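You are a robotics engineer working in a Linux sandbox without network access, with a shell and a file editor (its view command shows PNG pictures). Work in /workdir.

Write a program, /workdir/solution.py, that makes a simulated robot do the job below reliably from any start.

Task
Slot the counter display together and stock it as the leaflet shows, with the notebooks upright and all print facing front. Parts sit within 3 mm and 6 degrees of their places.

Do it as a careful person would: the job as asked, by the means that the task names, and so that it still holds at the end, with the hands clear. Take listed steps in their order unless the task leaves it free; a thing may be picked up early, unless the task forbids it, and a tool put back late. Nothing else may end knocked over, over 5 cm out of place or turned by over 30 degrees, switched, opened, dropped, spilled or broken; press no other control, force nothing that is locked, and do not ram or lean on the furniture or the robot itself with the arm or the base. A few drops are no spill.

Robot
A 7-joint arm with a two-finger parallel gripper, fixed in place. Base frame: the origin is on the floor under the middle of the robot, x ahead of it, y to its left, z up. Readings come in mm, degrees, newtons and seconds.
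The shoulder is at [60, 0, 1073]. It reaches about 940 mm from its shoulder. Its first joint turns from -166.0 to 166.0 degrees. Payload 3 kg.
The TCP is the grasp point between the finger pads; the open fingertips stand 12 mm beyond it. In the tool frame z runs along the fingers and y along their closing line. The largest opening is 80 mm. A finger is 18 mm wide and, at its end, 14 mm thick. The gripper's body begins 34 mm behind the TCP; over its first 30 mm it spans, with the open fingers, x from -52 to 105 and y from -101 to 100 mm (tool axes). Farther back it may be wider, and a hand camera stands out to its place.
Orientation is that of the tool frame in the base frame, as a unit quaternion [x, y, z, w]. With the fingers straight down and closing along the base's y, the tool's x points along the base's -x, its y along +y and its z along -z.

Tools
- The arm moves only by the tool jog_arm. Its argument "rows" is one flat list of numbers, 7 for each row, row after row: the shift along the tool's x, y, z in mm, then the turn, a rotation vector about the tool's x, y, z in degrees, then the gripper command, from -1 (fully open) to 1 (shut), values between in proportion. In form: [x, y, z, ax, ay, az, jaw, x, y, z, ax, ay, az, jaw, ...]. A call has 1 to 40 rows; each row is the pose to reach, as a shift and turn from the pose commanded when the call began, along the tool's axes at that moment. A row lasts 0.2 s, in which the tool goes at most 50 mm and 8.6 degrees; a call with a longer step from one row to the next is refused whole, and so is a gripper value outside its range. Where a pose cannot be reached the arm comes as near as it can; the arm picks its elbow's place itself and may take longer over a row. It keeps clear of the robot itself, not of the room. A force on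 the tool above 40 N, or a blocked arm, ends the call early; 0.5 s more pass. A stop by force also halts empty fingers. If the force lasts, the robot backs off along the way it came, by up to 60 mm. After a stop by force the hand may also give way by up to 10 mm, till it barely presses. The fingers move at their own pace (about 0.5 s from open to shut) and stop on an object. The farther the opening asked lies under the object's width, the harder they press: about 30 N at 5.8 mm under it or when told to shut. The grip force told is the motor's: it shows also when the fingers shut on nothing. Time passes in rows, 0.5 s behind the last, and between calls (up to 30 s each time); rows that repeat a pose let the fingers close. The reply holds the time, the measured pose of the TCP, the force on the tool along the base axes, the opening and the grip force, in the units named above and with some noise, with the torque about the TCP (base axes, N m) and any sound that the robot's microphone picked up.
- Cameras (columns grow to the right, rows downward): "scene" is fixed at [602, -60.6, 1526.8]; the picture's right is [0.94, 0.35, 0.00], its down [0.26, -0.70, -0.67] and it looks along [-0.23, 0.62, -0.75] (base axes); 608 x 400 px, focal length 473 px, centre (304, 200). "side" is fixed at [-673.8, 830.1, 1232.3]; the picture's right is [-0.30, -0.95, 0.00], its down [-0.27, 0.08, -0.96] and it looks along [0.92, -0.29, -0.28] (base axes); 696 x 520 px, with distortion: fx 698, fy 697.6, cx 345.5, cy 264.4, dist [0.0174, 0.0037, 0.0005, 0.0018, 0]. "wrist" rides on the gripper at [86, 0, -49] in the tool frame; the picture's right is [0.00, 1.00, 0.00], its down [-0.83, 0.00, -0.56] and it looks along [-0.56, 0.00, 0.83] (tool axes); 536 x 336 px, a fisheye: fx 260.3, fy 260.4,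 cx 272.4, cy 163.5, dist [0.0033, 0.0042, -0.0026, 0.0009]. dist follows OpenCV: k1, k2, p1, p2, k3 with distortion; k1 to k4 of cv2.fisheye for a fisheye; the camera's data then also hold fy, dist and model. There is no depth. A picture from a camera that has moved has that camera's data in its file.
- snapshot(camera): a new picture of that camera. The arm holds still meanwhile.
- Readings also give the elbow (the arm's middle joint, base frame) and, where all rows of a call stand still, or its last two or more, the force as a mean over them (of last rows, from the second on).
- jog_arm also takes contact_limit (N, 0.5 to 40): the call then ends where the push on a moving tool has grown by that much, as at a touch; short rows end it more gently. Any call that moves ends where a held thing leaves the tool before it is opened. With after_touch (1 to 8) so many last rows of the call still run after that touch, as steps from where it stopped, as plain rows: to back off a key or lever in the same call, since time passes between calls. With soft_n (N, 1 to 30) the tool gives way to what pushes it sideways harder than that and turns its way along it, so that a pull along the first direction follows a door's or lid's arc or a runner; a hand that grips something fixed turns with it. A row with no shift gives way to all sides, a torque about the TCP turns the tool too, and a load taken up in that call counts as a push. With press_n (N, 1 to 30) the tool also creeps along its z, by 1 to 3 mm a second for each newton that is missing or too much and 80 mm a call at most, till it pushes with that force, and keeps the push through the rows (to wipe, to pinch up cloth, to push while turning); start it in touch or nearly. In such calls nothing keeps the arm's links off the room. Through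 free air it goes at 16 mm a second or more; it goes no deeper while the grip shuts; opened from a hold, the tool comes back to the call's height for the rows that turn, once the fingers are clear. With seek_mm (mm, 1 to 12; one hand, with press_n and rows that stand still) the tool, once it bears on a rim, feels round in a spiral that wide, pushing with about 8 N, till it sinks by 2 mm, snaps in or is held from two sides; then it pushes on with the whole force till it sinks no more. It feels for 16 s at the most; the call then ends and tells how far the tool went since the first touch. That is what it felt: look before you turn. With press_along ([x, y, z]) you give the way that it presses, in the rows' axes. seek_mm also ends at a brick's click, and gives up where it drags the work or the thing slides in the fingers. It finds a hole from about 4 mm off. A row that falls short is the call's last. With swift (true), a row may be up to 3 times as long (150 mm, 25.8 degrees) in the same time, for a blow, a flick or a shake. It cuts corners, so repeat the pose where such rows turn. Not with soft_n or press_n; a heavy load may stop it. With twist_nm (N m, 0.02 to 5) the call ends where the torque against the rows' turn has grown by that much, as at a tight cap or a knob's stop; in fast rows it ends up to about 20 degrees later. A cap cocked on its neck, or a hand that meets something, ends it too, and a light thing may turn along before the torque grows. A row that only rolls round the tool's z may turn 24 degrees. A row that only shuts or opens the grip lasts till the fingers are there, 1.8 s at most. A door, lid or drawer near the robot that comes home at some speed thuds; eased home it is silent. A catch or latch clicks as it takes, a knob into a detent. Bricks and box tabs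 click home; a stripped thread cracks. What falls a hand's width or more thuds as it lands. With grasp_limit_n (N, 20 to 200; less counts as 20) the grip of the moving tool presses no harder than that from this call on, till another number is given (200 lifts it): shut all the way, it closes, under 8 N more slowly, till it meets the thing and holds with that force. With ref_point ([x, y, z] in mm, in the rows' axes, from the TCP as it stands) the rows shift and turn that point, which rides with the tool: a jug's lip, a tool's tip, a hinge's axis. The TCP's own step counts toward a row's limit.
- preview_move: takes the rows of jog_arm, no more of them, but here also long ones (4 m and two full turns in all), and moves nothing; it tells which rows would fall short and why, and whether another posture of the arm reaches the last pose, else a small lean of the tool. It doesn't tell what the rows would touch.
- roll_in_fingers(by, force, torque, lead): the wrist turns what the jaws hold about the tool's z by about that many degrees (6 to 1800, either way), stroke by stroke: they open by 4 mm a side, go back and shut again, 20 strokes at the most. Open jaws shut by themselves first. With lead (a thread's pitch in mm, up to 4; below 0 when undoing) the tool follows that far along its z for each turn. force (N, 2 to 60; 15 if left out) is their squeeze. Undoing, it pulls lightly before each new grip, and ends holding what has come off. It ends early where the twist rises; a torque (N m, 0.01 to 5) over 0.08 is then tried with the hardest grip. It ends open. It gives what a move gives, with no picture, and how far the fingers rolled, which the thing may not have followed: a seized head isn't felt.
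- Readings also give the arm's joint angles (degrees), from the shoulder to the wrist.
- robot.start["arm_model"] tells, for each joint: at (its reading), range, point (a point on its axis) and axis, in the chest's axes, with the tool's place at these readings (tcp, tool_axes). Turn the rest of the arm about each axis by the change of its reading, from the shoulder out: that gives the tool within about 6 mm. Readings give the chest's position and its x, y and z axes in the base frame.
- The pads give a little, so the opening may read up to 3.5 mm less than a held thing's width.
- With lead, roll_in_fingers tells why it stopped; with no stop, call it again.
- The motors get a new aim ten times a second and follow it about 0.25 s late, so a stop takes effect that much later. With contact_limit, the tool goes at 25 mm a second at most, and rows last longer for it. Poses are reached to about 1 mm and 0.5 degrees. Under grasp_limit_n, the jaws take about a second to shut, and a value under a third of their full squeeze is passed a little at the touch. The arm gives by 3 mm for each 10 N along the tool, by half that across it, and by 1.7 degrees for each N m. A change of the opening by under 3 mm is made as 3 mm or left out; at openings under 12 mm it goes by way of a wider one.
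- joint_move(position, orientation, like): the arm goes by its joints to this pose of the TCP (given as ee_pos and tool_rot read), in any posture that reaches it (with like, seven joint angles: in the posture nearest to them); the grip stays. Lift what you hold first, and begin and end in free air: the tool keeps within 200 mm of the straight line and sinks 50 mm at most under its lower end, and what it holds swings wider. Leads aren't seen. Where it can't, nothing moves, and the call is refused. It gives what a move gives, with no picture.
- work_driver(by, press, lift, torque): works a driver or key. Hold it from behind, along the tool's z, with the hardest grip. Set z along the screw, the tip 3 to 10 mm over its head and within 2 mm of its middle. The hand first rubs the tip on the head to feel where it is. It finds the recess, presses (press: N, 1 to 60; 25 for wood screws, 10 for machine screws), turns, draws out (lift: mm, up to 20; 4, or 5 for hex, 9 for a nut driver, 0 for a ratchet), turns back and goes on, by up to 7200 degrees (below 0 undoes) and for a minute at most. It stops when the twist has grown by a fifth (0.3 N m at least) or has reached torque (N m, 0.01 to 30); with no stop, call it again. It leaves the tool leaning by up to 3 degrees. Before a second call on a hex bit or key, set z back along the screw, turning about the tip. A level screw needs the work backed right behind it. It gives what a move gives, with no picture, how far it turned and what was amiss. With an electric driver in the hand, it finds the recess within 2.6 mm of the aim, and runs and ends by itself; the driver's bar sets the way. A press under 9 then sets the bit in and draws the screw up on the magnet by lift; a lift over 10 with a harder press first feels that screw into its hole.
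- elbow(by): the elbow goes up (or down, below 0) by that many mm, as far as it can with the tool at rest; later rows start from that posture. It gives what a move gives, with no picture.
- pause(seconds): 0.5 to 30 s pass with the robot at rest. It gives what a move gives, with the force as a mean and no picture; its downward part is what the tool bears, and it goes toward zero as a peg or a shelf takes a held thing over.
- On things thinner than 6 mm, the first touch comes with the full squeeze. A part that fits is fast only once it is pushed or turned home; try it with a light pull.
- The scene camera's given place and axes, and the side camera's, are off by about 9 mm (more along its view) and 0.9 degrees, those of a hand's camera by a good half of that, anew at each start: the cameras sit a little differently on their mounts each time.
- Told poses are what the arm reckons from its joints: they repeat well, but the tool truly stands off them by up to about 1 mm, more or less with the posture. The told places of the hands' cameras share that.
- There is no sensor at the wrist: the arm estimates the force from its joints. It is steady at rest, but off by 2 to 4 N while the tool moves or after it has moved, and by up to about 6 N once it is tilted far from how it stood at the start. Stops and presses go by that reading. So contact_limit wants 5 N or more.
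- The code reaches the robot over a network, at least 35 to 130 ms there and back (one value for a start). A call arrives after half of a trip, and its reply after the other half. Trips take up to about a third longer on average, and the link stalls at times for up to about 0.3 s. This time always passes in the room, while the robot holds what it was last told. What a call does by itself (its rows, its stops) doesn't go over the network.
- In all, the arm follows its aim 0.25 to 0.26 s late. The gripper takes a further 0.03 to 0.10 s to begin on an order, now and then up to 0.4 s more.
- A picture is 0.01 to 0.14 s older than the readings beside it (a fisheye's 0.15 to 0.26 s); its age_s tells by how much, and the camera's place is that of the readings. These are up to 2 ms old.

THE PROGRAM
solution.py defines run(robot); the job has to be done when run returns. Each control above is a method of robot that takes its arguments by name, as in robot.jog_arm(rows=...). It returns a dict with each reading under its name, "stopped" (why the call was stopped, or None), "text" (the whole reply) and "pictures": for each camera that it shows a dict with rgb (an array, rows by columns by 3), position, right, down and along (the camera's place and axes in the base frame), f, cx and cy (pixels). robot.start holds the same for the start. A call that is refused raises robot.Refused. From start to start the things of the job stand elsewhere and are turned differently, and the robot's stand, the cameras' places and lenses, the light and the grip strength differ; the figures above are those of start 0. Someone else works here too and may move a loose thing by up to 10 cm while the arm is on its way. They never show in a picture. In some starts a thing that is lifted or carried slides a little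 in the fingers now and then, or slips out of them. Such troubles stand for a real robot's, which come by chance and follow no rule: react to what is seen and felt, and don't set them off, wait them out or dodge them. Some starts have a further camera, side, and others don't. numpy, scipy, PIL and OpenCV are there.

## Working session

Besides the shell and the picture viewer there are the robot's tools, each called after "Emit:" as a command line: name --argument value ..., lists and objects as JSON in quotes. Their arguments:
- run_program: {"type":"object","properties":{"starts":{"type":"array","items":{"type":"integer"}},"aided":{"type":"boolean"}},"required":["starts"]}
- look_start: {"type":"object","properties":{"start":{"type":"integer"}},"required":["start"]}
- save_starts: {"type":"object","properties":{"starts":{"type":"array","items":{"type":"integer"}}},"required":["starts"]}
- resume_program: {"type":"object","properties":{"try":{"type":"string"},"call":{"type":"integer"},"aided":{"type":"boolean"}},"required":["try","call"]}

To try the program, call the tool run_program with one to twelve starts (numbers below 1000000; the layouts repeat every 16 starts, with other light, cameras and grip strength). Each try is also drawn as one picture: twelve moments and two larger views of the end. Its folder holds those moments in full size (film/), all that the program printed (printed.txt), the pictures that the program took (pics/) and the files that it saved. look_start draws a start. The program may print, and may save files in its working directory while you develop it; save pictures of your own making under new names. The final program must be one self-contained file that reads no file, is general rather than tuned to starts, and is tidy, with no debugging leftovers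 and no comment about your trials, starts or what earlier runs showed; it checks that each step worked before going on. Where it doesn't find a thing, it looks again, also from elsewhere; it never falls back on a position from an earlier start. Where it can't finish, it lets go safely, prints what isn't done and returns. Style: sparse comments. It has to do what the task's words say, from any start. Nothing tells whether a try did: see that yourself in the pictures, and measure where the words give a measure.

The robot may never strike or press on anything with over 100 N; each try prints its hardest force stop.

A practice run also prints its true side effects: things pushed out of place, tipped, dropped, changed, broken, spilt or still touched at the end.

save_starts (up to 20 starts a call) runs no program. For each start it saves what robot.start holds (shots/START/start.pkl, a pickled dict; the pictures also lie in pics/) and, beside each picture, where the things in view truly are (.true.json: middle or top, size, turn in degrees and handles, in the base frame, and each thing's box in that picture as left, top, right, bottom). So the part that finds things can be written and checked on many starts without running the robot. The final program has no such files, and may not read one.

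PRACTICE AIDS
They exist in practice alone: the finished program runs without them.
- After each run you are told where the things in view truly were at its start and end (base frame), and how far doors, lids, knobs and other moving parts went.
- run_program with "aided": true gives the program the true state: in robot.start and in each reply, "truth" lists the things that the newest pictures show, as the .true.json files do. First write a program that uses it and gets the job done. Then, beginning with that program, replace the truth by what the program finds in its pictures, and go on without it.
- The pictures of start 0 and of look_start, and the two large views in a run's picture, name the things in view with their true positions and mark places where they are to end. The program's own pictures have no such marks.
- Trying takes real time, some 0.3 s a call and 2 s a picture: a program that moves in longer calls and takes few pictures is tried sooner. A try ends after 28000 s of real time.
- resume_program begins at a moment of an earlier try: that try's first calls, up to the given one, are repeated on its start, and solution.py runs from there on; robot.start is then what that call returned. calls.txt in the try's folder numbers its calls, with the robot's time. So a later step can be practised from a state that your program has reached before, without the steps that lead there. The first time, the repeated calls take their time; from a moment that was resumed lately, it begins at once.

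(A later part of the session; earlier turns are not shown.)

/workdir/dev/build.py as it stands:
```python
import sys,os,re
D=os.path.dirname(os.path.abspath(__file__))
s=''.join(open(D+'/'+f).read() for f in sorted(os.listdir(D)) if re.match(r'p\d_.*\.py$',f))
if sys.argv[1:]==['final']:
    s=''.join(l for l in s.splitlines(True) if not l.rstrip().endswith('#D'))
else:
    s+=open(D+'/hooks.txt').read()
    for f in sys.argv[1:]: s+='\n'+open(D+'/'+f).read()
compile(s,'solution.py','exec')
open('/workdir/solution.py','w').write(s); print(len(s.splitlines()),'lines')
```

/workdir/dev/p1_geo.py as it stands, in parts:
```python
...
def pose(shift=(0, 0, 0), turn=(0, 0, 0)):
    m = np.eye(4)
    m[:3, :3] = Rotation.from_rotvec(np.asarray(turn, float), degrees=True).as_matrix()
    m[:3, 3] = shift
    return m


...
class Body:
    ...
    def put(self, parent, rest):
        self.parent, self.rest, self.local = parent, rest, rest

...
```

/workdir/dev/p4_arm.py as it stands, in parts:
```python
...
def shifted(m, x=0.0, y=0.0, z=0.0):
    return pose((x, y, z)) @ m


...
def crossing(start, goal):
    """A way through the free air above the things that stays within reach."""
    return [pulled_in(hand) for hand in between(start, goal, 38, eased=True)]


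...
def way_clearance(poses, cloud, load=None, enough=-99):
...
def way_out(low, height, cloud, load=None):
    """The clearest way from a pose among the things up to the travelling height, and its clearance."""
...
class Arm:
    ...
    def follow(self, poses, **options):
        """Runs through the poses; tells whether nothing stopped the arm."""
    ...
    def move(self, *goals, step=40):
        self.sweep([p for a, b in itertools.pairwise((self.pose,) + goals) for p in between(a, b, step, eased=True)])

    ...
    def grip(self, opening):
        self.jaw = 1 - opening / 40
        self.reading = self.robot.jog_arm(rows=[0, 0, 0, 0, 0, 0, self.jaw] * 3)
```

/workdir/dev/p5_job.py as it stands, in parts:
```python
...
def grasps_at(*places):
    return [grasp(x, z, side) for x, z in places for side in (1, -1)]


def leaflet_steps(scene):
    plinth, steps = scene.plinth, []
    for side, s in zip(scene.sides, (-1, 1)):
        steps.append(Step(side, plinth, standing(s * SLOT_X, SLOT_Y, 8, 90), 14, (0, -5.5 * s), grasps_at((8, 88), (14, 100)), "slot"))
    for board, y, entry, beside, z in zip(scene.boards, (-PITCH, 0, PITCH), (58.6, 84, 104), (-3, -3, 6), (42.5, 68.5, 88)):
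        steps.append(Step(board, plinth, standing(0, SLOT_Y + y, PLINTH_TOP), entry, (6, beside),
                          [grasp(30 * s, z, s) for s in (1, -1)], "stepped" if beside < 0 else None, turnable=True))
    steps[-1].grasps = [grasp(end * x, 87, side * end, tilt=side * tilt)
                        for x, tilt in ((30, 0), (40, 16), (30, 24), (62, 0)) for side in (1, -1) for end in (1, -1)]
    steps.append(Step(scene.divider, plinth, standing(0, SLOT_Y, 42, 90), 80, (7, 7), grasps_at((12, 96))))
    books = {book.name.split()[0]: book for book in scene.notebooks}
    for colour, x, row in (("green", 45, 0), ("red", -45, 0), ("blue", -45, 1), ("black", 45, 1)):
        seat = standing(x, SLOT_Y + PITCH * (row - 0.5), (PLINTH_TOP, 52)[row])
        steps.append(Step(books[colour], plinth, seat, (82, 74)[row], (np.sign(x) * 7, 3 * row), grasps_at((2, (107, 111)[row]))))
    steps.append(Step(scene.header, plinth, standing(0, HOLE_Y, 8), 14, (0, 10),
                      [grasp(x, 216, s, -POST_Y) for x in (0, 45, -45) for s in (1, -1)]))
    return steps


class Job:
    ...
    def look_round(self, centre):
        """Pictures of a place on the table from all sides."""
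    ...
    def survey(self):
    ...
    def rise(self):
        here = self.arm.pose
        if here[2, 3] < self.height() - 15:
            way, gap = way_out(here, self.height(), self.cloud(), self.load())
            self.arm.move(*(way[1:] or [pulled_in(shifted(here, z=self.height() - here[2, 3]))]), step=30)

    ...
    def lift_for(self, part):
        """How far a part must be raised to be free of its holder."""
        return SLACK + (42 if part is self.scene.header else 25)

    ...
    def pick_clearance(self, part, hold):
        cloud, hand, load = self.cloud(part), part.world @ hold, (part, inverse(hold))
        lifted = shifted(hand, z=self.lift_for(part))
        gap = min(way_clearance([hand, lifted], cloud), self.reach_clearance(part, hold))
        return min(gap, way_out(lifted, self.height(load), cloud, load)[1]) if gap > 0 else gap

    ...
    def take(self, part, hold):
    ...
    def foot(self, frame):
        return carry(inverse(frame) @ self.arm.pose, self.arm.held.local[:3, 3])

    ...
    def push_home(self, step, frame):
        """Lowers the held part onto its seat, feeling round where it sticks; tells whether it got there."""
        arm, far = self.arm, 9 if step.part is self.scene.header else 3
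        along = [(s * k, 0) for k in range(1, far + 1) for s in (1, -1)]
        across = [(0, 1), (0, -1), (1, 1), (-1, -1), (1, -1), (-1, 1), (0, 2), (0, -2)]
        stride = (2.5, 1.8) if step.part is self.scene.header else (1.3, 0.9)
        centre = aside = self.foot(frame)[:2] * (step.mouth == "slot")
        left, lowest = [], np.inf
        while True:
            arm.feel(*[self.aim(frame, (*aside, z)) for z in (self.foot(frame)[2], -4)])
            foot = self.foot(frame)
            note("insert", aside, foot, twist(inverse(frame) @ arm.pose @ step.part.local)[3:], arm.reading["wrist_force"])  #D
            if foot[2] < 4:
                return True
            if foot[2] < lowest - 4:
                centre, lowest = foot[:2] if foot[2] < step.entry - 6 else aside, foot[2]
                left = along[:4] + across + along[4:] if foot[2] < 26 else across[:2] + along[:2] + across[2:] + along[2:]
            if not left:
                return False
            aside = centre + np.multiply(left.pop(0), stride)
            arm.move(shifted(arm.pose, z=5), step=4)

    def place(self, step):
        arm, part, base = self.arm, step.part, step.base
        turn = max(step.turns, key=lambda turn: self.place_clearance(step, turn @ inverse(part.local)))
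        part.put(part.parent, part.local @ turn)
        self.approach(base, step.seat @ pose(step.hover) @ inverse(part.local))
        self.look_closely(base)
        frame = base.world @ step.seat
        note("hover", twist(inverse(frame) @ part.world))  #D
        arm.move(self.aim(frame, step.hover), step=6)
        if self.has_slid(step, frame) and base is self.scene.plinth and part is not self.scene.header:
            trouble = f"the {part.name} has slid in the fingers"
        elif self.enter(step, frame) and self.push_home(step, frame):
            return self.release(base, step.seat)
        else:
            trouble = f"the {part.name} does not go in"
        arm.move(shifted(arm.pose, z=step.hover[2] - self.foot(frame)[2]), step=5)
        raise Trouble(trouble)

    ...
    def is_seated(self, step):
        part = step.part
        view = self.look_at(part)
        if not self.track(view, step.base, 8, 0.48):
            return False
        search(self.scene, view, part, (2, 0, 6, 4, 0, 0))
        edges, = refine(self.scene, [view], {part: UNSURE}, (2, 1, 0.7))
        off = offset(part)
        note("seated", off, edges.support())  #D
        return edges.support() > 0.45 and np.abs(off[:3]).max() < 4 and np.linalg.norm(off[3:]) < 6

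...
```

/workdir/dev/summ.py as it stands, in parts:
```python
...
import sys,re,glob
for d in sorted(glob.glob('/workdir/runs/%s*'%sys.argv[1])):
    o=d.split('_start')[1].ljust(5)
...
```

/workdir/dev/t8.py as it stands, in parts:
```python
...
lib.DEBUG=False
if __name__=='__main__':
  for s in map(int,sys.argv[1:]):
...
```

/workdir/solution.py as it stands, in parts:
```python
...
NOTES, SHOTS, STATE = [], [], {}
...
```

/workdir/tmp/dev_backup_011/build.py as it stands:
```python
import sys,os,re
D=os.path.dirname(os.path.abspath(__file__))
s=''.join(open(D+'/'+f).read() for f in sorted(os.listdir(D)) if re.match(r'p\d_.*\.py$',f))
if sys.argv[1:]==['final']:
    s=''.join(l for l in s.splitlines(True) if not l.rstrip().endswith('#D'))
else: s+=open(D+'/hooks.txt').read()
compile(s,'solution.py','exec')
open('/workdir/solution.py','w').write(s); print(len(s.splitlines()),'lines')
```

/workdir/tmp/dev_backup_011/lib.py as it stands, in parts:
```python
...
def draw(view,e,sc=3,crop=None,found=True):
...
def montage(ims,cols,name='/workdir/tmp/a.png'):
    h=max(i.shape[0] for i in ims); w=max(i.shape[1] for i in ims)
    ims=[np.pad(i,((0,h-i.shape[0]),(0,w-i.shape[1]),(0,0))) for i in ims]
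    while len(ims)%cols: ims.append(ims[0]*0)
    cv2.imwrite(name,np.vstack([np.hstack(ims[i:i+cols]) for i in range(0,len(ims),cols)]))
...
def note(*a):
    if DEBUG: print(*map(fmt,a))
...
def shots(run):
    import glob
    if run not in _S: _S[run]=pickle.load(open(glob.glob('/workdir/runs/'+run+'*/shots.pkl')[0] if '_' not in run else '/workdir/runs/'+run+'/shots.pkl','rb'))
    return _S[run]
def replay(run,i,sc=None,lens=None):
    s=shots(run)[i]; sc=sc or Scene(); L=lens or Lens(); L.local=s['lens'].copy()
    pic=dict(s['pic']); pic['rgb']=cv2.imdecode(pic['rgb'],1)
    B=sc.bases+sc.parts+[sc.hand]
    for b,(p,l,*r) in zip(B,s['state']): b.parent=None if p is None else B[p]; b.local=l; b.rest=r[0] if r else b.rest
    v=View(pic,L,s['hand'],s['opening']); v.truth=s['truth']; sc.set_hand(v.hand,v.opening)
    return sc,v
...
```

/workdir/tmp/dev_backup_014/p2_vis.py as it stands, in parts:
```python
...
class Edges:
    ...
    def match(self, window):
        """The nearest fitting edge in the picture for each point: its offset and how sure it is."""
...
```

View /workdir/tmp/a.png

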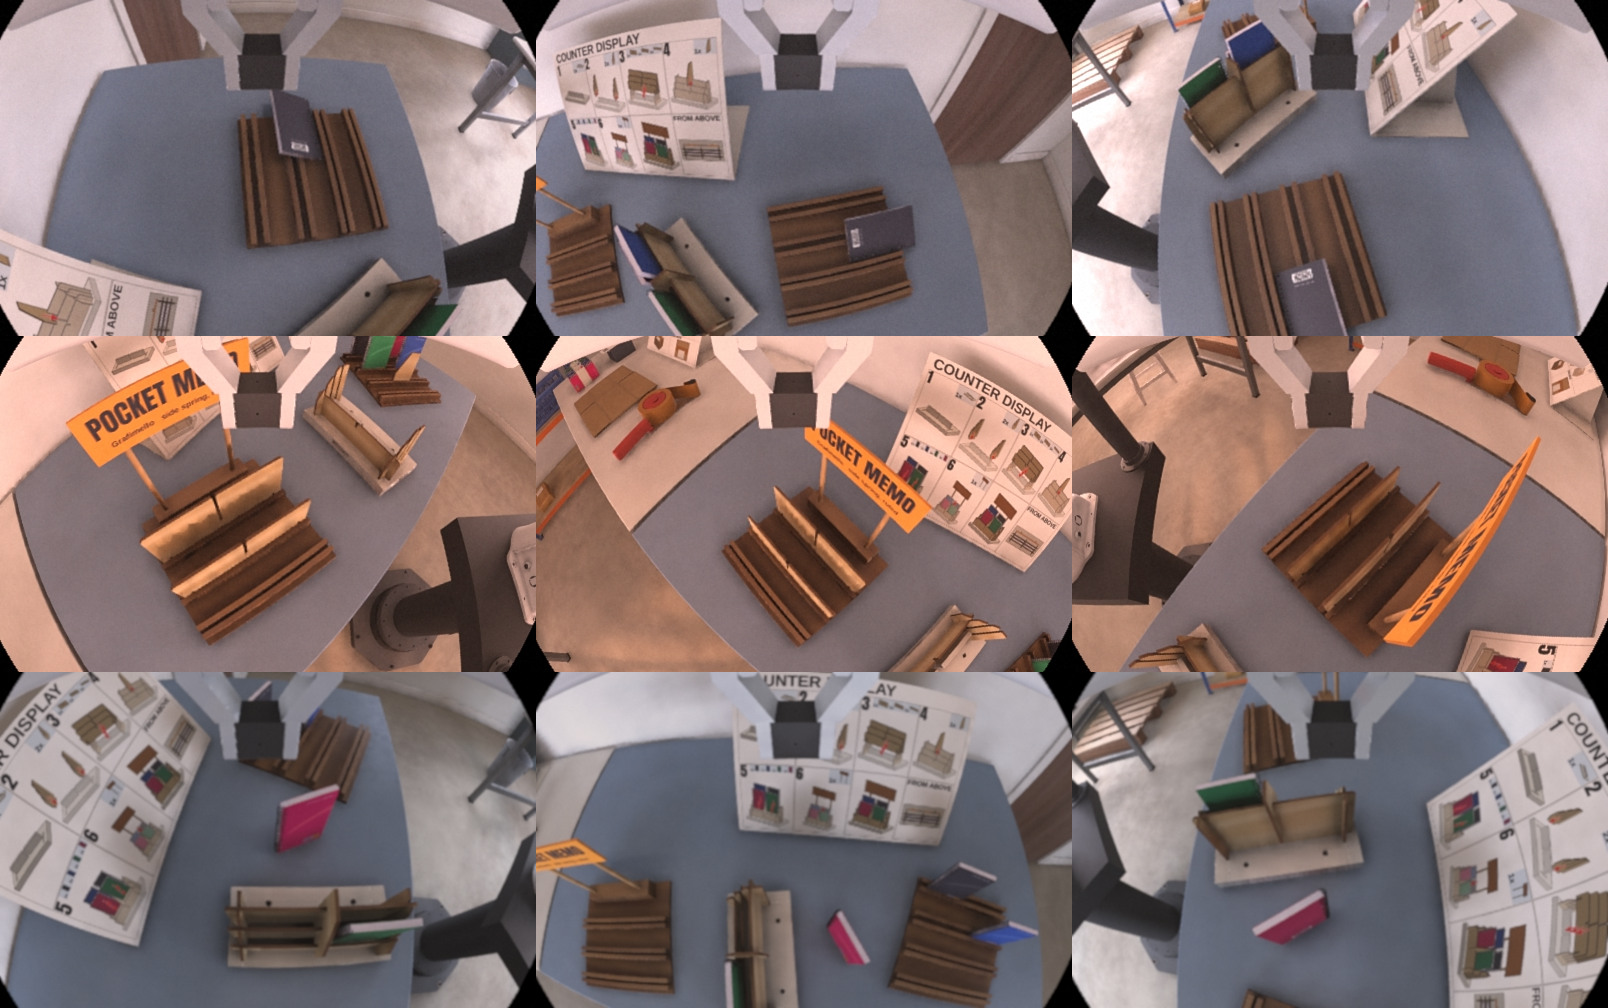

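```bash
cd /workdir/dev; cat > ed.py <<'E'
def sub(f,a,b,n=1):
    s=open(f).read(); assert s.count(a)>=1,(f,a); assert n!=1 or s.count(a)==1,(f,a,s.count(a)); open(f,'w').write(s.replace(a,b))
def swap(f,start,end,new):
    s=open(f).read(); a=s.index(start); b=s.index(end,a) if end else len(s); open(f,'w').write(s[:a]+new+s[b:])
E
python - <<'E'
from ed import *
f='p5_job.py'
sub(f,'(np.sign(x) * 7, 3 * row), grasps_at((2, (107, 111)[row]))','(np.sign(x) * 10, 3 * row), grasps_at((2, (100, 111)[row]), (2, 111))')
sub(f,'arm, far = self.arm, 9 if step.part is self.scene.header else 3','arm, far = self.arm, 9 if step.part is self.scene.header else 4')
sub(f,'left = along[:4] + across + along[4:] if foot[2] < 26','left = along[:6] + across[:2] + along[6:] + across[2:] if foot[2] < 26')
sub(f,'''            if foot[2] < 4:
''','''            if foot[2] < (35 if step.base is self.scene.plinth and step.part in self.scene.notebooks else 4):
''')
sub(f,'and base is self.scene.plinth and part is not self.scene.header:','and base is self.scene.plinth and part not in self.scene.notebooks + [self.scene.header]:')
sub(f,'np.abs(off[:3]).max() < 4 and','max(*np.abs(off[:2]), off[2]) < 4 and')
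E
cat > x2.txt <<'E'
def x_run(self):
    self.survey()
    arm, sc = self.arm, self.scene
    rng = np.random.default_rng(int(abs(sc.plinth.local[0, 3]) * 100))
    by = {s.part: s for s in self.steps}
    order = [sc.sides[rng.integers(2)], sc.boards[0], sc.boards[1], sc.notebooks[rng.integers(2)], sc.header if rng.random() < 0.5 else sc.divider, sc.notebooks[2 + rng.integers(2)]]
    for part in order:
        step = by[part]
        note("=====", part.name, arm.reading["t"])
        try:
            gaps = [self.pick_clearance(part, h) for h in step.grasps]
            if max(gaps) < 0: continue
            hold = step.grasps[int(np.argmax(np.minimum(gaps, 5)))]
            self.take(part, hold)
            arm.move(shifted(arm.pose, z=self.lift_for(part)), step=8)
            goal = step.base.world @ step.seat @ pose(step.hover) @ hold
            here, cloud, load, top = arm.pose, self.cloud(), self.load(), self.height()
            for height in [*np.arange(max(here[2, 3], goal[2, 3]), top, 30), top]:
                up, down = (way_out(end, height, cloud, load)[0] for end in (here, goal))
                across = crossing(up[-1], down[-1])
                if way_clearance(up[-1:] + across, cloud, load, 7) > 7: break
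            arm.move(*up[1:], step=30)
            k = rng.integers(0, len(across))
            arm.follow(across[:k])
            arm.held = None
            part.put(None, None)
            arm.jaw = 0.6
            arm.follow(across[k:k + 1])
            note("X drop", part.name, k, len(across), arm.pose[:3, 3], "shot", len(SHOTS))
            self.look_round(arm.pose[:3, 3])
        except Trouble as t:
            note("trouble", str(t))
            arm.held = None
            arm.grip(30)
            self.rise()
            if part.parent is sc.hand: part.put(None, None)


Job.run = x_run
E
python build.py x2.txt; cat > t21.py <<'E'
from lib import *
import lib; lib.DEBUG=False
for run in ('015_start10','015_start18','015_start23','015_start28'):
    last=None;o=[]
    for i,s in enumerate(shots(run)):
        T=s['truth']; T=T['things'] if isinstance(T,dict) else T
        p=[t for t in T if 'plinth' in t['name']]
        if p:
            c=np.r_[p[0]['centre'][:2],p[0]['yaw']]
            if last is None or np.abs(c-last).max()>4: o.append((i,s['reading']['t'],c.tolist(),'prev seen',prev if last is not None else None))
            last=c; prev=(i,s['reading']['t'])
    print(run,o)
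E
python t21.py; grep -B3 -A3 "moved?" ../runs/015_start23/notes.txt | cut -c1-160
```

```text
1533 lines
015_start10 [(0, 6.3, [381.0, 419.0, -154.0], 'prev seen', None), (31, 351.0, [407.0, 380.0, -177.0], 'prev seen', (30, 329.9))]
015_start18 [(0, 4.7, [665.0, 171.0, -77.0], 'prev seen', None), (29, 296.9, [660.0, 122.0, -77.0], 'prev seen', (28, 275.0))]
015_start23 [(0, 5.2, [448.0, 466.0, 36.0], 'prev seen', None)]
015_start28 [(0, 6.8, [557.0, 563.0, 135.0], 'prev seen', None), (14, 165.6, [495.0, 493.0, 135.0], 'prev seen', (13, 139.4)), (33, 408.6, [522.0, 454.0, 139.0], 'prev seen', (32, 386.4))]
look 33 call 158 t 370.30 [478.50 500.23 994.77]
track plinth [0.30 -0.27 -0.08] 0.58 669 [0.79 0.36 0.74 0.46 0.42]
track plinth [0.30 -0.27 -0.08] 0.58 669 [0.79 0.36 0.74 0.46 0.42]
trouble moved? plinth
find plinth [[0.22 0.33] [0.24 0.33] [0.30 0.32] [0.32 0.32] [0.26 0.32] [0.15 0.32] [0.35 0.32] [0.12 0.32]]
look 34 call 162 t 382.00 [391.10 395.77 1147.68]
find plinth [[0.81 0.48] [0.25 0.44] [0.19 0.43] [0.36 0.43] [0.22 0.42] [0.81 0.41] [0.38 0.41] [0.33 0.41]]
```

Emit:
run_program --starts '[1,4,5,9,14,15]' --aided true

```text
start 1: the program ran to its end; ended at 302 s after 149 calls; force stops 0; side effects: none; picture: runs/016_start1/film.png
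truly, at the start (base frame, mm): display plinth middle [445.0, 381.0, 766.0], turned 32.0 degrees; side board middle [495.0, 183.0, 807.0], turned -54.0 degrees; side board middle [563.0, 89.0, 807.0], turned -54.0 degrees; low cross board middle [119.0, 580.0, 772.0], turned -56.0 degrees; medium cross board middle [165.0, 611.0, 785.0], turned -56.0 degrees; tall cross board middle [215.0, 645.0, 798.0], turned -56.0 degrees; divider middle [573.0, 168.0, 800.0], turned -54.0 degrees; display notebook middle [708.0, 195.0, 811.0], turned -54.0 degrees; display notebook middle [589.0, 250.0, 811.0], turned -54.0 degrees; display notebook middle [655.0, 157.0, 811.0], turned -54.0 degrees; display notebook middle [642.0, 288.0, 811.0], turned -54.0 degrees; header sign middle [265.0, 679.0, 870.0], turned -56.0 degrees; board holder middle [194.0, 631.0, 760.0], turned -56.0 degrees
truly, at the end (base frame, mm): display plinth middle [445.0, 381.0, 766.0], turned 32.0 degrees; side board middle [475.0, 247.0, 757.0], turned -123.0 degrees; side board middle [563.0, 88.0, 807.0], turned -55.0 degrees; low cross board middle [160.0, 578.0, 760.0], turned -56.0 degrees; medium cross board middle [187.0, 649.0, 781.0], turned -56.0 degrees; tall cross board middle [216.0, 646.0, 798.0], turned -56.0 degrees; divider middle [574.0, 168.0, 800.0], turned -54.0 degrees; display notebook middle [709.0, 194.0, 811.0], turned -54.0 degrees; display notebook middle [509.0, 358.0, 775.0], turned 45.0 degrees; display notebook middle [656.0, 156.0, 811.0], turned -54.0 degrees; display notebook middle [601.0, 385.0, 821.0], turned 61.0 degrees; header sign middle [520.0, 406.0, 795.0], turned 36.0 degrees; book holder middle [602.0, 188.0, 752.0], turned -54.0 degrees; leaflet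 middle [625.0, 674.0, 873.0], turned -46.0 degrees
black notebook end 149 calls 43 pictures 302.30 s; real 254.82 cpu 20.77

start 4: the program ran to its end; ended at 278 s after 145 calls; force stops 0; side effects: none; picture: runs/016_start4/film.png
truly, at the start (base frame, mm): display plinth middle [352.0, 520.0, 766.0], turned -138.0 degrees; side board middle [506.0, 305.0, 807.0], turned -53.0 degrees; side board middle [576.0, 213.0, 807.0], turned -53.0 degrees; low cross board middle [83.0, 663.0, 772.0], turned -50.0 degrees; medium cross board middle [125.0, 698.0, 785.0], turned -50.0 degrees; tall cross board middle [171.0, 736.0, 798.0], turned -50.0 degrees; divider middle [585.0, 292.0, 800.0], turned -53.0 degrees; display notebook middle [719.0, 322.0, 811.0], turned -53.0 degrees; display notebook middle [599.0, 374.0, 811.0], turned -53.0 degrees; display notebook middle [668.0, 283.0, 811.0], turned -53.0 degrees; display notebook middle [651.0, 413.0, 811.0], turned -53.0 degrees; header sign middle [219.0, 776.0, 870.0], turned -50.0 degrees; book holder middle [613.0, 313.0, 752.0], turned -53.0 degrees
truly, at the end (base frame, mm): display plinth middle [352.0, 520.0, 766.0], turned -138.0 degrees; side board middle [442.0, 475.0, 771.0], turned 127.0 degrees; side board middle [576.0, 212.0, 807.0], turned -53.0 degrees; low cross board middle [349.0, 643.0, 742.0], turned -140.0 degrees; medium cross board middle [97.0, 664.0, 766.0], turned -50.0 degrees; tall cross board middle [171.0, 739.0, 798.0], turned -50.0 degrees; divider middle [585.0, 292.0, 800.0], turned -53.0 degrees; display notebook middle [719.0, 322.0, 811.0], turned -53.0 degrees; display notebook middle [599.0, 374.0, 811.0], turned -53.0 degrees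; display notebook middle [473.0, 507.0, 803.0], turned -117.0 degrees; display notebook middle [532.0, 439.0, 803.0], turned -83.0 degrees; header sign middle [249.0, 548.0, 788.0], turned -108.0 degrees; book holder middle [613.0, 313.0, 752.0], turned -53.0 degrees; leaflet middle [606.0, 804.0, 873.0], turned -51.0 degrees
black notebook end 145 calls 43 pictures 277.80 s; real 228.82 cpu 20.51

start 5: the program ran to its end; ended at 258 s after 129 calls; force stops 0; side effects: none; picture: runs/016_start5/film.png
truly, at the start (base frame, mm): display plinth middle [433.0, 454.0, 766.0], turned -129.0 degrees; side board middle [475.0, 165.0, 807.0], turned -45.0 degrees; side board middle [557.0, 84.0, 807.0], turned -45.0 degrees; low cross board middle [155.0, 600.0, 772.0], turned -9.0 degrees; medium cross board middle [164.0, 655.0, 785.0], turned -9.0 degrees; tall cross board middle [173.0, 714.0, 798.0], turned -9.0 degrees; divider middle [555.0, 163.0, 800.0], turned -45.0 degrees; display notebook middle [683.0, 212.0, 811.0], turned -45.0 degrees; display notebook middle [557.0, 246.0, 811.0], turned -45.0 degrees; display notebook middle [637.0, 166.0, 811.0], turned -45.0 degrees; display notebook middle [602.0, 292.0, 811.0], turned -45.0 degrees; header sign middle [183.0, 775.0, 870.0], turned -9.0 degrees; board holder middle [169.0, 689.0, 760.0], turned -9.0 degrees
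truly, at the end (base frame, mm): display plinth middle [433.0, 454.0, 766.0], turned -129.0 degrees; side board middle [475.0, 165.0, 807.0], turned -45.0 degrees; side board middle [493.0, 220.0, 766.0], turned 55.0 degrees; low cross board middle [179.0, 637.0, 766.0], turned 14.0 degrees; medium cross board middle [271.0, 641.0, 770.0], turned 37.0 degrees; tall cross board middle [173.0, 717.0, 798.0], turned -9.0 degrees; divider middle [555.0, 163.0, 800.0], turned -45.0 degrees; display notebook middle [485.0, 346.0, 744.0], turned 130.0 degrees; display notebook middle [557.0, 246.0, 811.0], turned -45.0 degrees; display notebook middle [543.0, 519.0, 764.0], turned 171.0 degrees; display notebook middle [602.0, 292.0, 811.0], turned -45.0 degrees; header sign middle [183.0, 775.0, 870.0], turned -9.0 degrees; leaflet middle [598.0, 735.0, 873.0], turned -47.0 degrees; book holder middle [579.0, 188.0, 752.0], turned -45.0 degrees
red notebook end 129 calls 37 pictures 257.40 s; real 215.93 cpu 19.50

start 9: the program crashed; ended at 243 s after 125 calls; force stops 0; side effects: none; picture: runs/016_start9/film.png
truly, at the start (base frame, mm): display plinth middle [332.0, 398.0, 766.0], turned -148.0 degrees; side board middle [483.0, 264.0, 807.0], turned -75.0 degrees; side board middle [512.0, 152.0, 807.0], turned -75.0 degrees; low cross board middle [55.0, 584.0, 772.0], turned -55.0 degrees; medium cross board middle [100.0, 615.0, 785.0], turned -55.0 degrees; tall cross board middle [149.0, 649.0, 798.0], turned -55.0 degrees; divider middle [551.0, 222.0, 800.0], turned -75.0 degrees; display notebook middle [686.0, 198.0, 811.0], turned -75.0 degrees; display notebook middle [594.0, 292.0, 811.0], turned -75.0 degrees; display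 notebook middle [623.0, 182.0, 811.0], turned -75.0 degrees; display notebook middle [657.0, 309.0, 811.0], turned -75.0 degrees; header sign middle [200.0, 684.0, 870.0], turned -55.0 degrees; board holder middle [129.0, 635.0, 760.0], turned -55.0 degrees
truly, at the end (base frame, mm): display plinth middle [332.0, 398.0, 766.0], turned -148.0 degrees; side board middle [483.0, 264.0, 807.0], turned -75.0 degrees; side board middle [397.0, 211.0, 774.0], turned 29.0 degrees; low cross board middle [220.0, 511.0, 747.0], turned -125.0 degrees; medium cross board middle [324.0, 524.0, 746.0], turned -145.0 degrees; tall cross board middle [147.0, 656.0, 798.0], turned -56.0 degrees; divider middle [551.0, 222.0, 800.0], turned -75.0 degrees; display notebook middle [686.0, 198.0, 811.0], turned -75.0 degrees; display notebook middle [594.0, 292.0, 811.0], turned -75.0 degrees; display notebook middle [485.0, 358.0, 804.0], turned -121.0 degrees; display notebook middle [657.0, 309.0, 811.0], turned -75.0 degrees; header sign middle [247.0, 438.0, 777.0], turned -135.0 degrees; book holder middle [584.0, 231.0, 752.0], turned -75.0 degrees
header trouble out of reach
header end 125 calls 36 pictures 242.90 s; real 206.50 cpu 19.23
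Traceback (most recent call last):
  File "solution.py", line 1524, in x_run
    self.look_round(arm.pose[:3, 3])
    ~~~~~~~~~~~~~~~^^^^^^^^^^^^^^^^^
  File "solution.py", line 907, in look_round
    arm.sweep(crossing(arm.pose, pointing_down(carry(standing(*centre[:2], TABLE, yaw), (-back, 0, z)), yaw, -8)))
    ~~~~~~~~~^^^^^^^^^^^^^^^^^^^^^^^^^^^^^^^^^^^^^^^^^^^^^^^^^^^^^^^^^^^^^^^^^^^^^^^^^^^^^^^^^^^^^^^^^^^^^^^^^^^^^
  File "solution.py", line 804, in sweep
    raise Trouble(self.reading["stopped"] or "out of reach")
<run_path>.Trouble: out of reach

During handling of the above exception, another exception occurred:

Traceback (most recent call last):
  File "solution.py", line 1489, in run
    job.run()
    ~~~~~~~^^
  File "solution.py", line 1529, in x_run
    self.rise()
    ~~~~~~~~~^^
  File "solution.py", line 1011, in rise
    self.arm.move(*(way[1:] or [pulled_in(shifted(here, z=self.height() - here[2, 3]))]), step=30)
    ~~~~~~~~~~~~~^^^^^^^^^^^^^^^^^^^^^^^^^^^^^^^^^^^^^^^^^^^^^^^^^^^^^^^^^^^^^^^^^^^^^^^^^^^^^^^^^
  File "solution.py", line 807, in move
    self.sweep([p for a, b in itertools.pairwise((self.pose,) + goals) for p in between(a, b, step, eased=True)])
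    ~~~~~~~~~~^^^^^^^^^^^^^^^^^^^^^^^^^^^^^^^^^^^^^^^^^^^^^^^^^^^^^^^^^^^^^^^^^^^^^^^^^^^^^^^^^^^^^^^^^^^^^^^^^^^
  File "solution.py", line 804, in sweep
    raise Trouble(self.reading["stopped"] or "out of reach")
<run_path>.Trouble: out of reach

start 14: the program ran to its end; ended at 283 s after 148 calls; force stops 0; side effects: display header on the floor; picture: runs/016_start14/film.png
truly, at the start (base frame, mm): display plinth middle [322.0, 447.0, 766.0], turned -139.0 degrees; side board middle [404.0, 233.0, 807.0], turned -34.0 degrees; side board middle [500.0, 168.0, 807.0], turned -34.0 degrees; low cross board middle [124.0, 641.0, 772.0], turned -50.0 degrees; medium cross board middle [166.0, 676.0, 785.0], turned -50.0 degrees; tall cross board middle [212.0, 715.0, 798.0], turned -50.0 degrees; divider middle [482.0, 246.0, 800.0], turned -34.0 degrees; display notebook middle [600.0, 318.0, 811.0], turned -34.0 degrees; display notebook middle [469.0, 328.0, 811.0], turned -34.0 degrees; display notebook middle [563.0, 264.0, 811.0], turned -34.0 degrees; display notebook middle [505.0, 382.0, 811.0], turned -34.0 degrees; header sign middle [259.0, 755.0, 870.0], turned -50.0 degrees
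truly, at the end (base frame, mm): display plinth middle [322.0, 447.0, 766.0], turned -139.0 degrees; side board middle [403.0, 233.0, 807.0], turned -34.0 degrees; side board middle [414.0, 264.0, 782.0], turned 41.0 degrees; low cross board middle [257.0, 530.0, 742.0], turned -124.0 degrees; medium cross board middle [182.0, 661.0, 801.0], turned -58.0 degrees; tall cross board middle [211.0, 714.0, 798.0], turned -50.0 degrees; divider middle [482.0, 246.0, 800.0], turned -34.0 degrees; display notebook middle [353.0, 497.0, 826.0], turned -137.0 degrees; display notebook middle [183.0, 104.0, 50.0], turned -124.0 degrees; display notebook middle [563.0, 264.0, 811.0], turned -34.0 degrees; display notebook middle [505.0, 381.0, 811.0], turned -34.0 degrees; header sign middle [-109.0, 306.0, 29.0], turned -102.0 degrees; board holder middle [192.0, 698.0, 760.0], turned -50.0 degrees; book holder middle [502.0, 275.0, 752.0], turned -34.0 degrees; leaflet middle [639.0, 666.0, 873.0], turned -44.0 degrees
red notebook end 148 calls 43 pictures 283.30 s; real 259.92 cpu 19.63

start 15: the program ran to its end; ended at 262 s after 137 calls; force stops 0; side effects: none; picture: runs/016_start15/film.png
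truly, at the start (base frame, mm): display plinth middle [347.0, 524.0, 766.0], turned -139.0 degrees; side board middle [395.0, 344.0, 807.0], turned -57.0 degrees; side board middle [459.0, 247.0, 807.0], turned -57.0 degrees; low cross board middle [73.0, 724.0, 772.0], turned -42.0 degrees; medium cross board middle [110.0, 765.0, 785.0], turned -42.0 degrees; tall cross board middle [150.0, 810.0, 798.0], turned -42.0 degrees; divider middle [473.0, 326.0, 800.0], turned -57.0 degrees; display notebook middle [609.0, 347.0, 811.0], turned -57.0 degrees; display notebook middle [492.0, 406.0, 811.0], turned -57.0 degrees; display notebook middle [554.0, 311.0, 811.0], turned -57.0 degrees; display notebook middle [546.0, 442.0, 811.0], turned -57.0 degrees; header sign middle [191.0, 855.0, 870.0], turned -42.0 degrees; book holder middle [502.0, 345.0, 752.0], turned -57.0 degrees
truly, at the end (base frame, mm): display plinth middle [347.0, 524.0, 766.0], turned -139.0 degrees; side board middle [397.0, 343.0, 807.0], turned -57.0 degrees; side board middle [424.0, 313.0, 823.0], turned -56.0 degrees; low cross board middle [118.0, 675.0, 766.0], turned -63.0 degrees; medium cross board middle [149.0, 736.0, 768.0], turned -48.0 degrees; tall cross board middle [150.0, 810.0, 798.0], turned -42.0 degrees; divider middle [475.0, 325.0, 801.0], turned -57.0 degrees; display notebook middle [613.0, 348.0, 811.0], turned -57.0 degrees; display notebook middle [496.0, 407.0, 811.0], turned -57.0 degrees; display notebook middle [516.0, 316.0, 814.0], turned -57.0 degrees; display notebook middle [433.0, 481.0, 803.0], turned -95.0 degrees; header sign middle [191.0, 855.0, 870.0], turned -42.0 degrees; book holder middle [507.0, 346.0, 752.0], turned -57.0 degrees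; leaflet middle [612.0, 729.0, 873.0], turned -50.0 degrees
divider trouble the fingers met something at the divider
black notebook end 137 calls 39 pictures 262.30 s; real 216.20 cpu 20.14
```

```bash
cd /workdir/dev; cat > t22.py <<'E'
from lib import *
import lib,glob,re; lib.DEBUG=False
def cases(prefix):
    out=[]
    for d in sorted(glob.glob('/workdir/runs/%s*'%prefix)):
        for l in open(d+'/notes.txt'):
            if l.startswith('X drop'):
                m=re.match(r'X drop (\D+) (\d+) (\d+) \[(.*)\] shot (\d+)',l)
                if int(m[5])+4<=len(shots(os.path.basename(d))): out.append((os.path.basename(d),m[1],int(m[5]),np.array(m[4].split(),float)))
    return out
if __name__=='__main__':
    ims=[]
    for k,(run,name,i,p) in enumerate(cases('016')):
        sc,v=replay(run,i+1); im=draw(v,None,1)[40:336,110:426].copy()
        cv2.putText(im,'%d %s'%(k,name[:8]),(3,16),0,.55,(0,255,255),2); ims.append(im)
    montage(ims,6)
E
python t22.py; python - <<'E'
import pickle
S=pickle.load(open('/workdir/runs/016_start9/shots.pkl','rb'))
for s in S[-3:]: print(s['reading']['ee_pos'],s['reading']['joint angles'])
E
tail -4 ../runs/016_start9/notes.txt | cut -c1-150
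```

```text
[317.5, 389.9, 1050.0] [161.5, 32.2, -114.2, 133.1, 39.7, 69.0, 59.4]
[352.8, 367.7, 1139.5] [151.0, 35.3, -114.3, 117.5, 28.9, 87.7, -25.3]
[381.0, 340.5, 1049.9] [156.4, 33.4, -112.8, 134.2, 25.7, 61.9, -109.5]
stop out of reach [369.50 343.40 1049.70] [1.50 0.00 -0.10]
trouble out of reach
stop out of reach [369.30 343.70 1051.70] [1.80 -0.10 1.00]
end 125 calls 36 pictures 242.90 s; real 206.50 cpu 19.23
```

View /workdir/tmp/a.png

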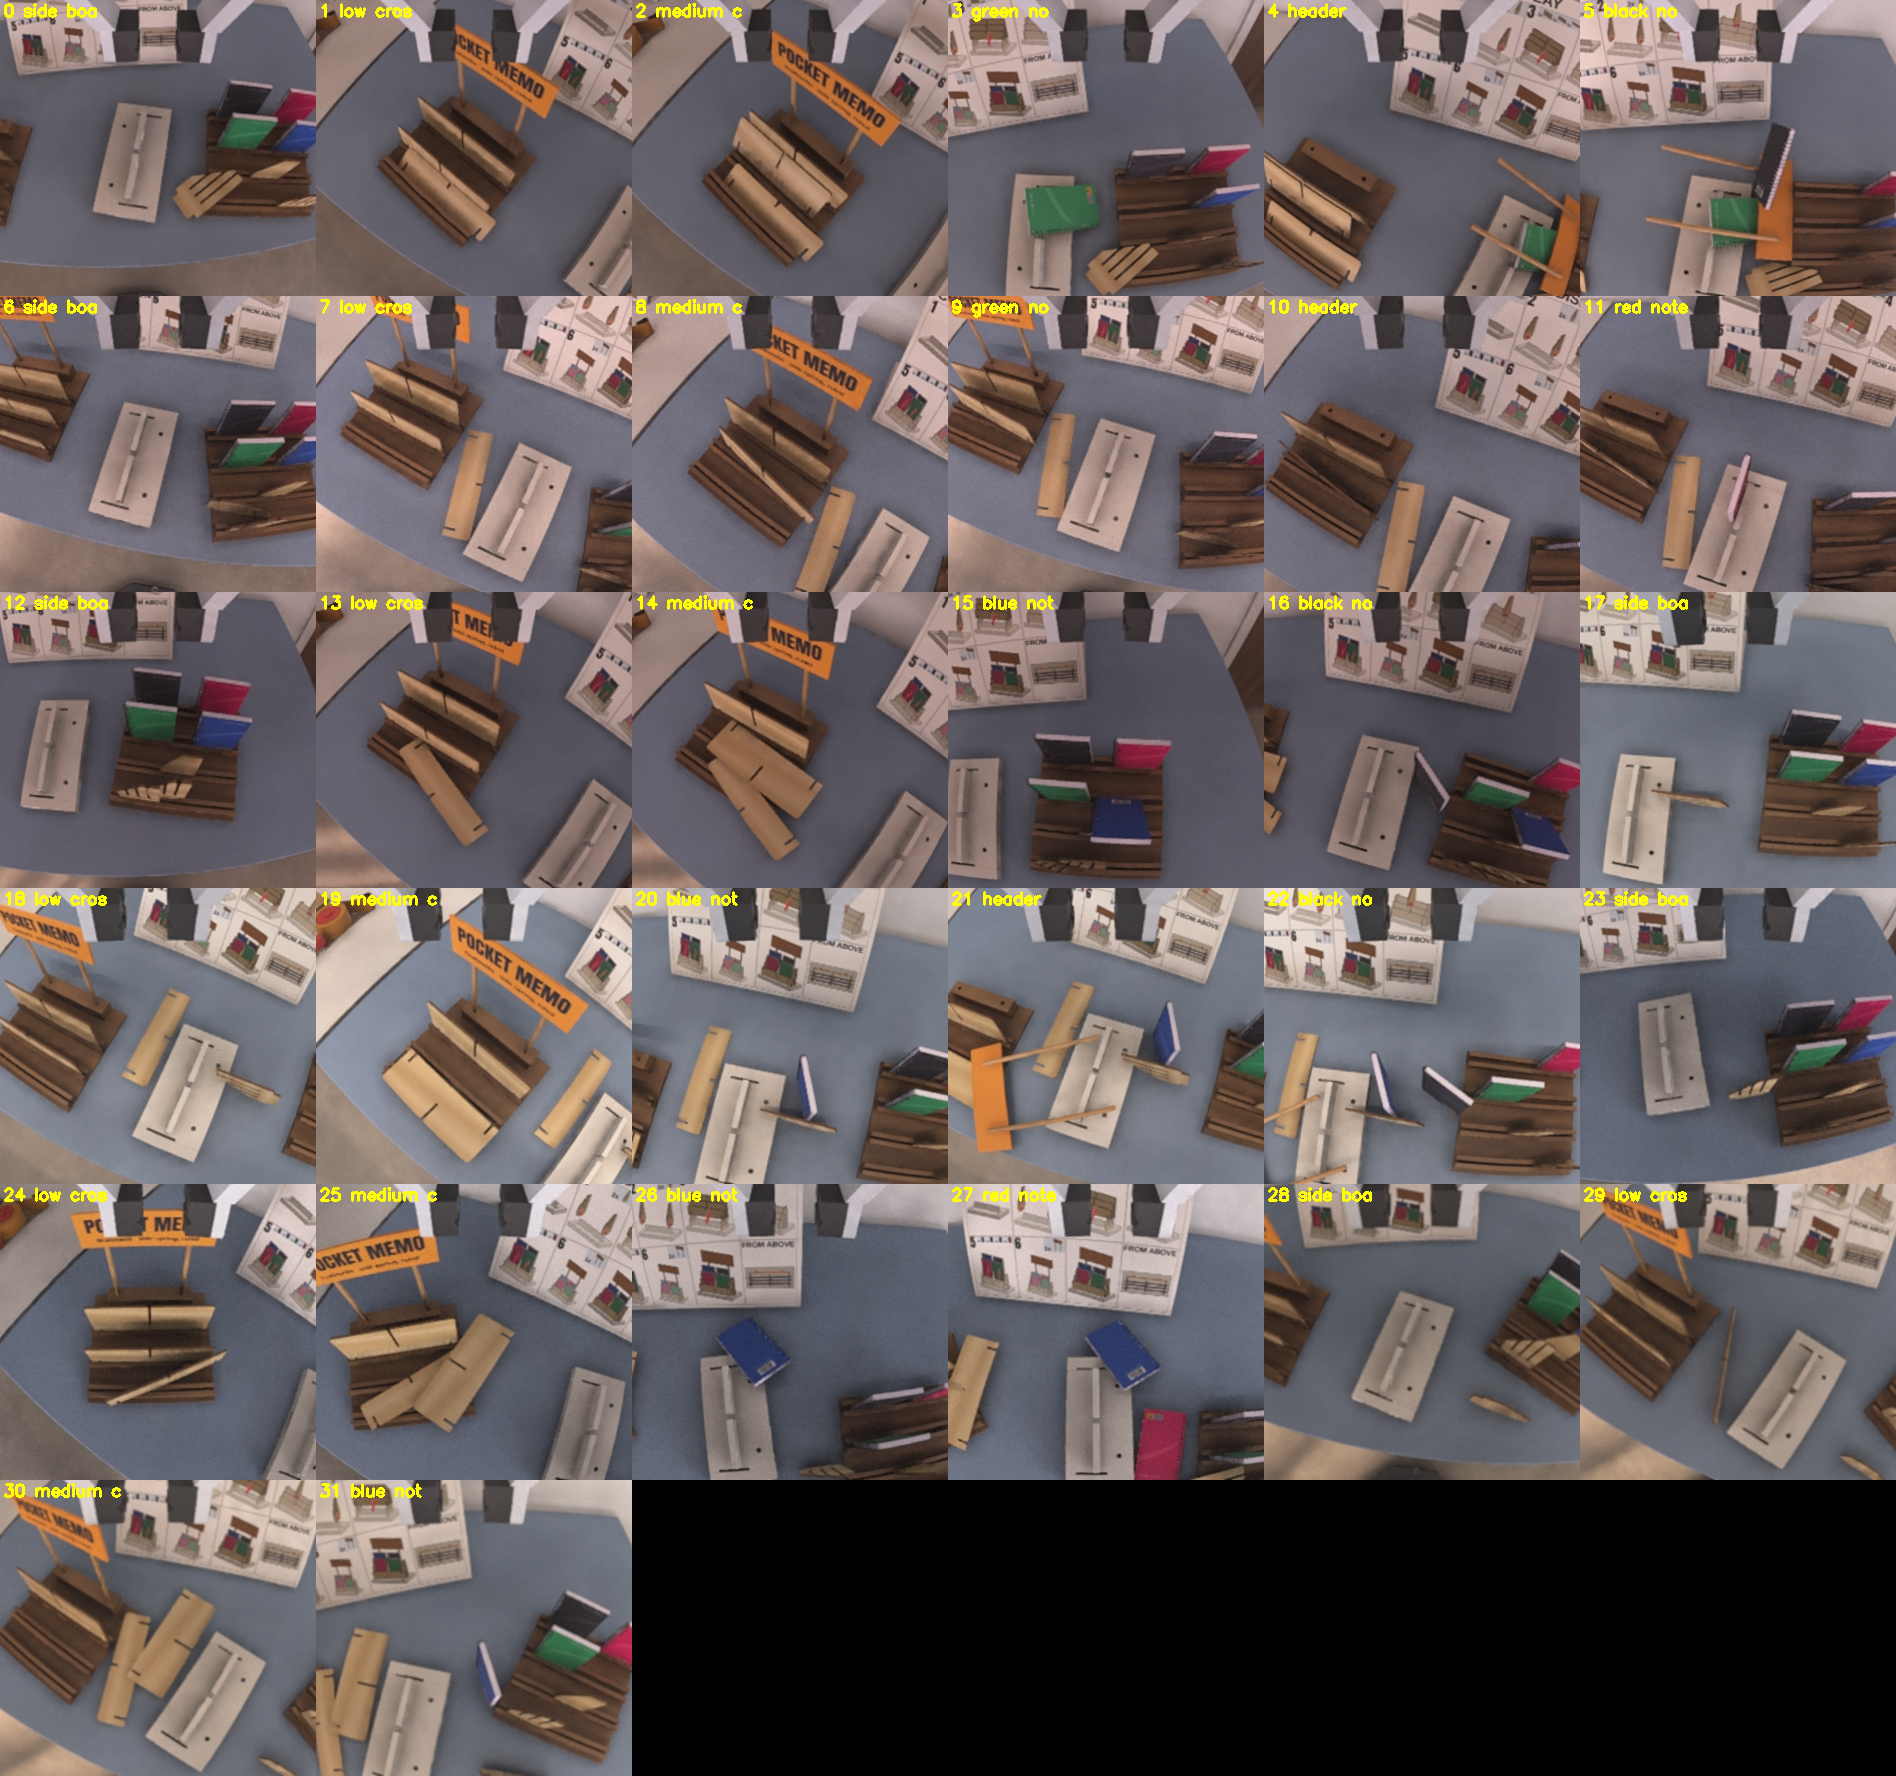

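```bash
cd /workdir/dev; python - <<'E'
import pickle,glob,numpy as np
for d in sorted(glob.glob('/workdir/runs/01[56]*')):
    S=pickle.load(open(d+'/shots.pkl','rb'))
    J=np.array([s['reading']['joint angles'] for s in S])
    print(d[-12:],'j3',J[::max(1,len(J)//14),2].round().astype(int).tolist(),'max',np.abs(J).max(0).round().astype(int).tolist())
E
cat > t21.py <<'E'
from lib import *
import lib; lib.DEBUG=False
ims=[]
for run,i,crop in (('016_start1',24,None),('016_start14',26,None),('016_start14',32,None),('015_start38',62,None)):
    pass
from t22 import cases
C=cases('016')
for k,j in ((3,0),(3,2),(27,0),(27,2),(26,3),(15,3)):
    run,name,i,p=C[k]; sc,v=replay(run,i+j); ims.append(draw(v,None,2)[150:672,270:800])
montage(ims,3)
E
python t21.py
```

```text
/015_start10 j3 [14, 2, -16, -23, 4, -6, -1, 7, 2, 17, 5, 4, 2, -4, 0, 12, 14, 25] max [77, 36, 36, 154, 64, 82, 173]
15_start1005 j3 [29, 23, -5, -4, -7, -14, 10, 32, 22, 20, 13, 12, 19, 37, 33, 33] max [78, 57, 48, 130, 35, 84, 176]
/015_start16 j3 [34, 38, 16, -12, 24, 4, 14, 22, -1, 33, 37, 42, 42, 52] max [88, 56, 57, 131, 49, 103, 169]
/015_start18 j3 [18, 10, 11, 17, 33, 26, 33, 37, 37, 26, 31, 42, 46, 45, 30, 43, 48, 38] max [46, 54, 52, 135, 40, 87, 177]
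/015_start23 j3 [18, 1, 2, 15, -5, 8, 38, 26, 37, 51, 25, 61, 38, 48, 73, 63, 71, 37] max [72, 59, 85, 135, 53, 87, 173]
/015_start24 j3 [14, 10, 38, 26, 64, 42, 56, 49, 29, 40, 44, 48, 52, 59] max [71, 61, 80, 159, 50, 84, 174]
/015_start27 j3 [16, 1, 35, 9, 16, 3, 20, 37, 35, 17, 16, 21, 11, 25, 14, 19, 8, 6] max [57, 56, 37, 141, 38, 96, 166]
/015_start28 j3 [20, 16, 7, 5, 17, 16, 18, 15, 6, 10, 16, 15, -5, -4, 4, 8] max [59, 58, 39, 123, 54, 95, 164]
/015_start30 j3 [31, 24, 5, 0, 26, 20, 18, 23, 26, 55, 24, 32, 20, 15, 25, 37, 35, 38] max [63, 45, 56, 158, 52, 82, 176]
/015_start35 j3 [26, 27, 16, 6, -2, 20, 21, 17, -1, 16, 14, 11, -8, 34, -2, 8] max [86, 57, 45, 119, 51, 96, 160]
/015_start38 j3 [10, 1, 5, 11, 13, 17, 18, 5, 24, 10, 21, 15, 8, 9, 13, -8] max [68, 61, 27, 134, 38, 96, 170]
/015_start41 j3 [23, -4, 4, -13, -16, -6, -24, -4, 4, 14, 8, 23, 18, 25] max [74, 29, 32, 163, 14, 85, 173]
s/016_start1 j3 [12, -4, -9, -8, -40, -17, -4, -12, 6, -24, -9, -16, 7, -23, -4] max [94, 31, 40, 147, 25, 87, 174]
/016_start14 j3 [28, 15, 6, 28, -8, 8, 5, -6, 17, 13, -9, -25, 1, -19, -10] max [90, 41, 28, 150, 20, 88, 175]
/016_start15 j3 [27, -1, 16, 28, 12, 23, 6, 21, 18, 42, 18, 14, 40, 11, 11, 22, 17, 19, 22, 34] max [79, 54, 42, 143, 22, 96, 176]
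s/016_start4 j3 [26, 17, 27, 7, 22, 19, 30, 8, 43, 1, 29, 9, 15, -22, 3] max [78, 46, 43, 129, 23, 94, 175]
s/016_start5 j3 [7, -18, -1, 9, -8, 12, -4, 16, 32, 52, 17, 33, 63, 28, 31, 57, 32, 29, 59] max [82, 38, 63, 140, 25, 90, 174]
s/016_start9 j3 [6, -19, -8, -26, -32, -6, -32, -4, -15, -31, -14, -23, -38, -48, -70, -66, -53, -114] max [162, 41, 114, 153, 40, 88, 166]
```

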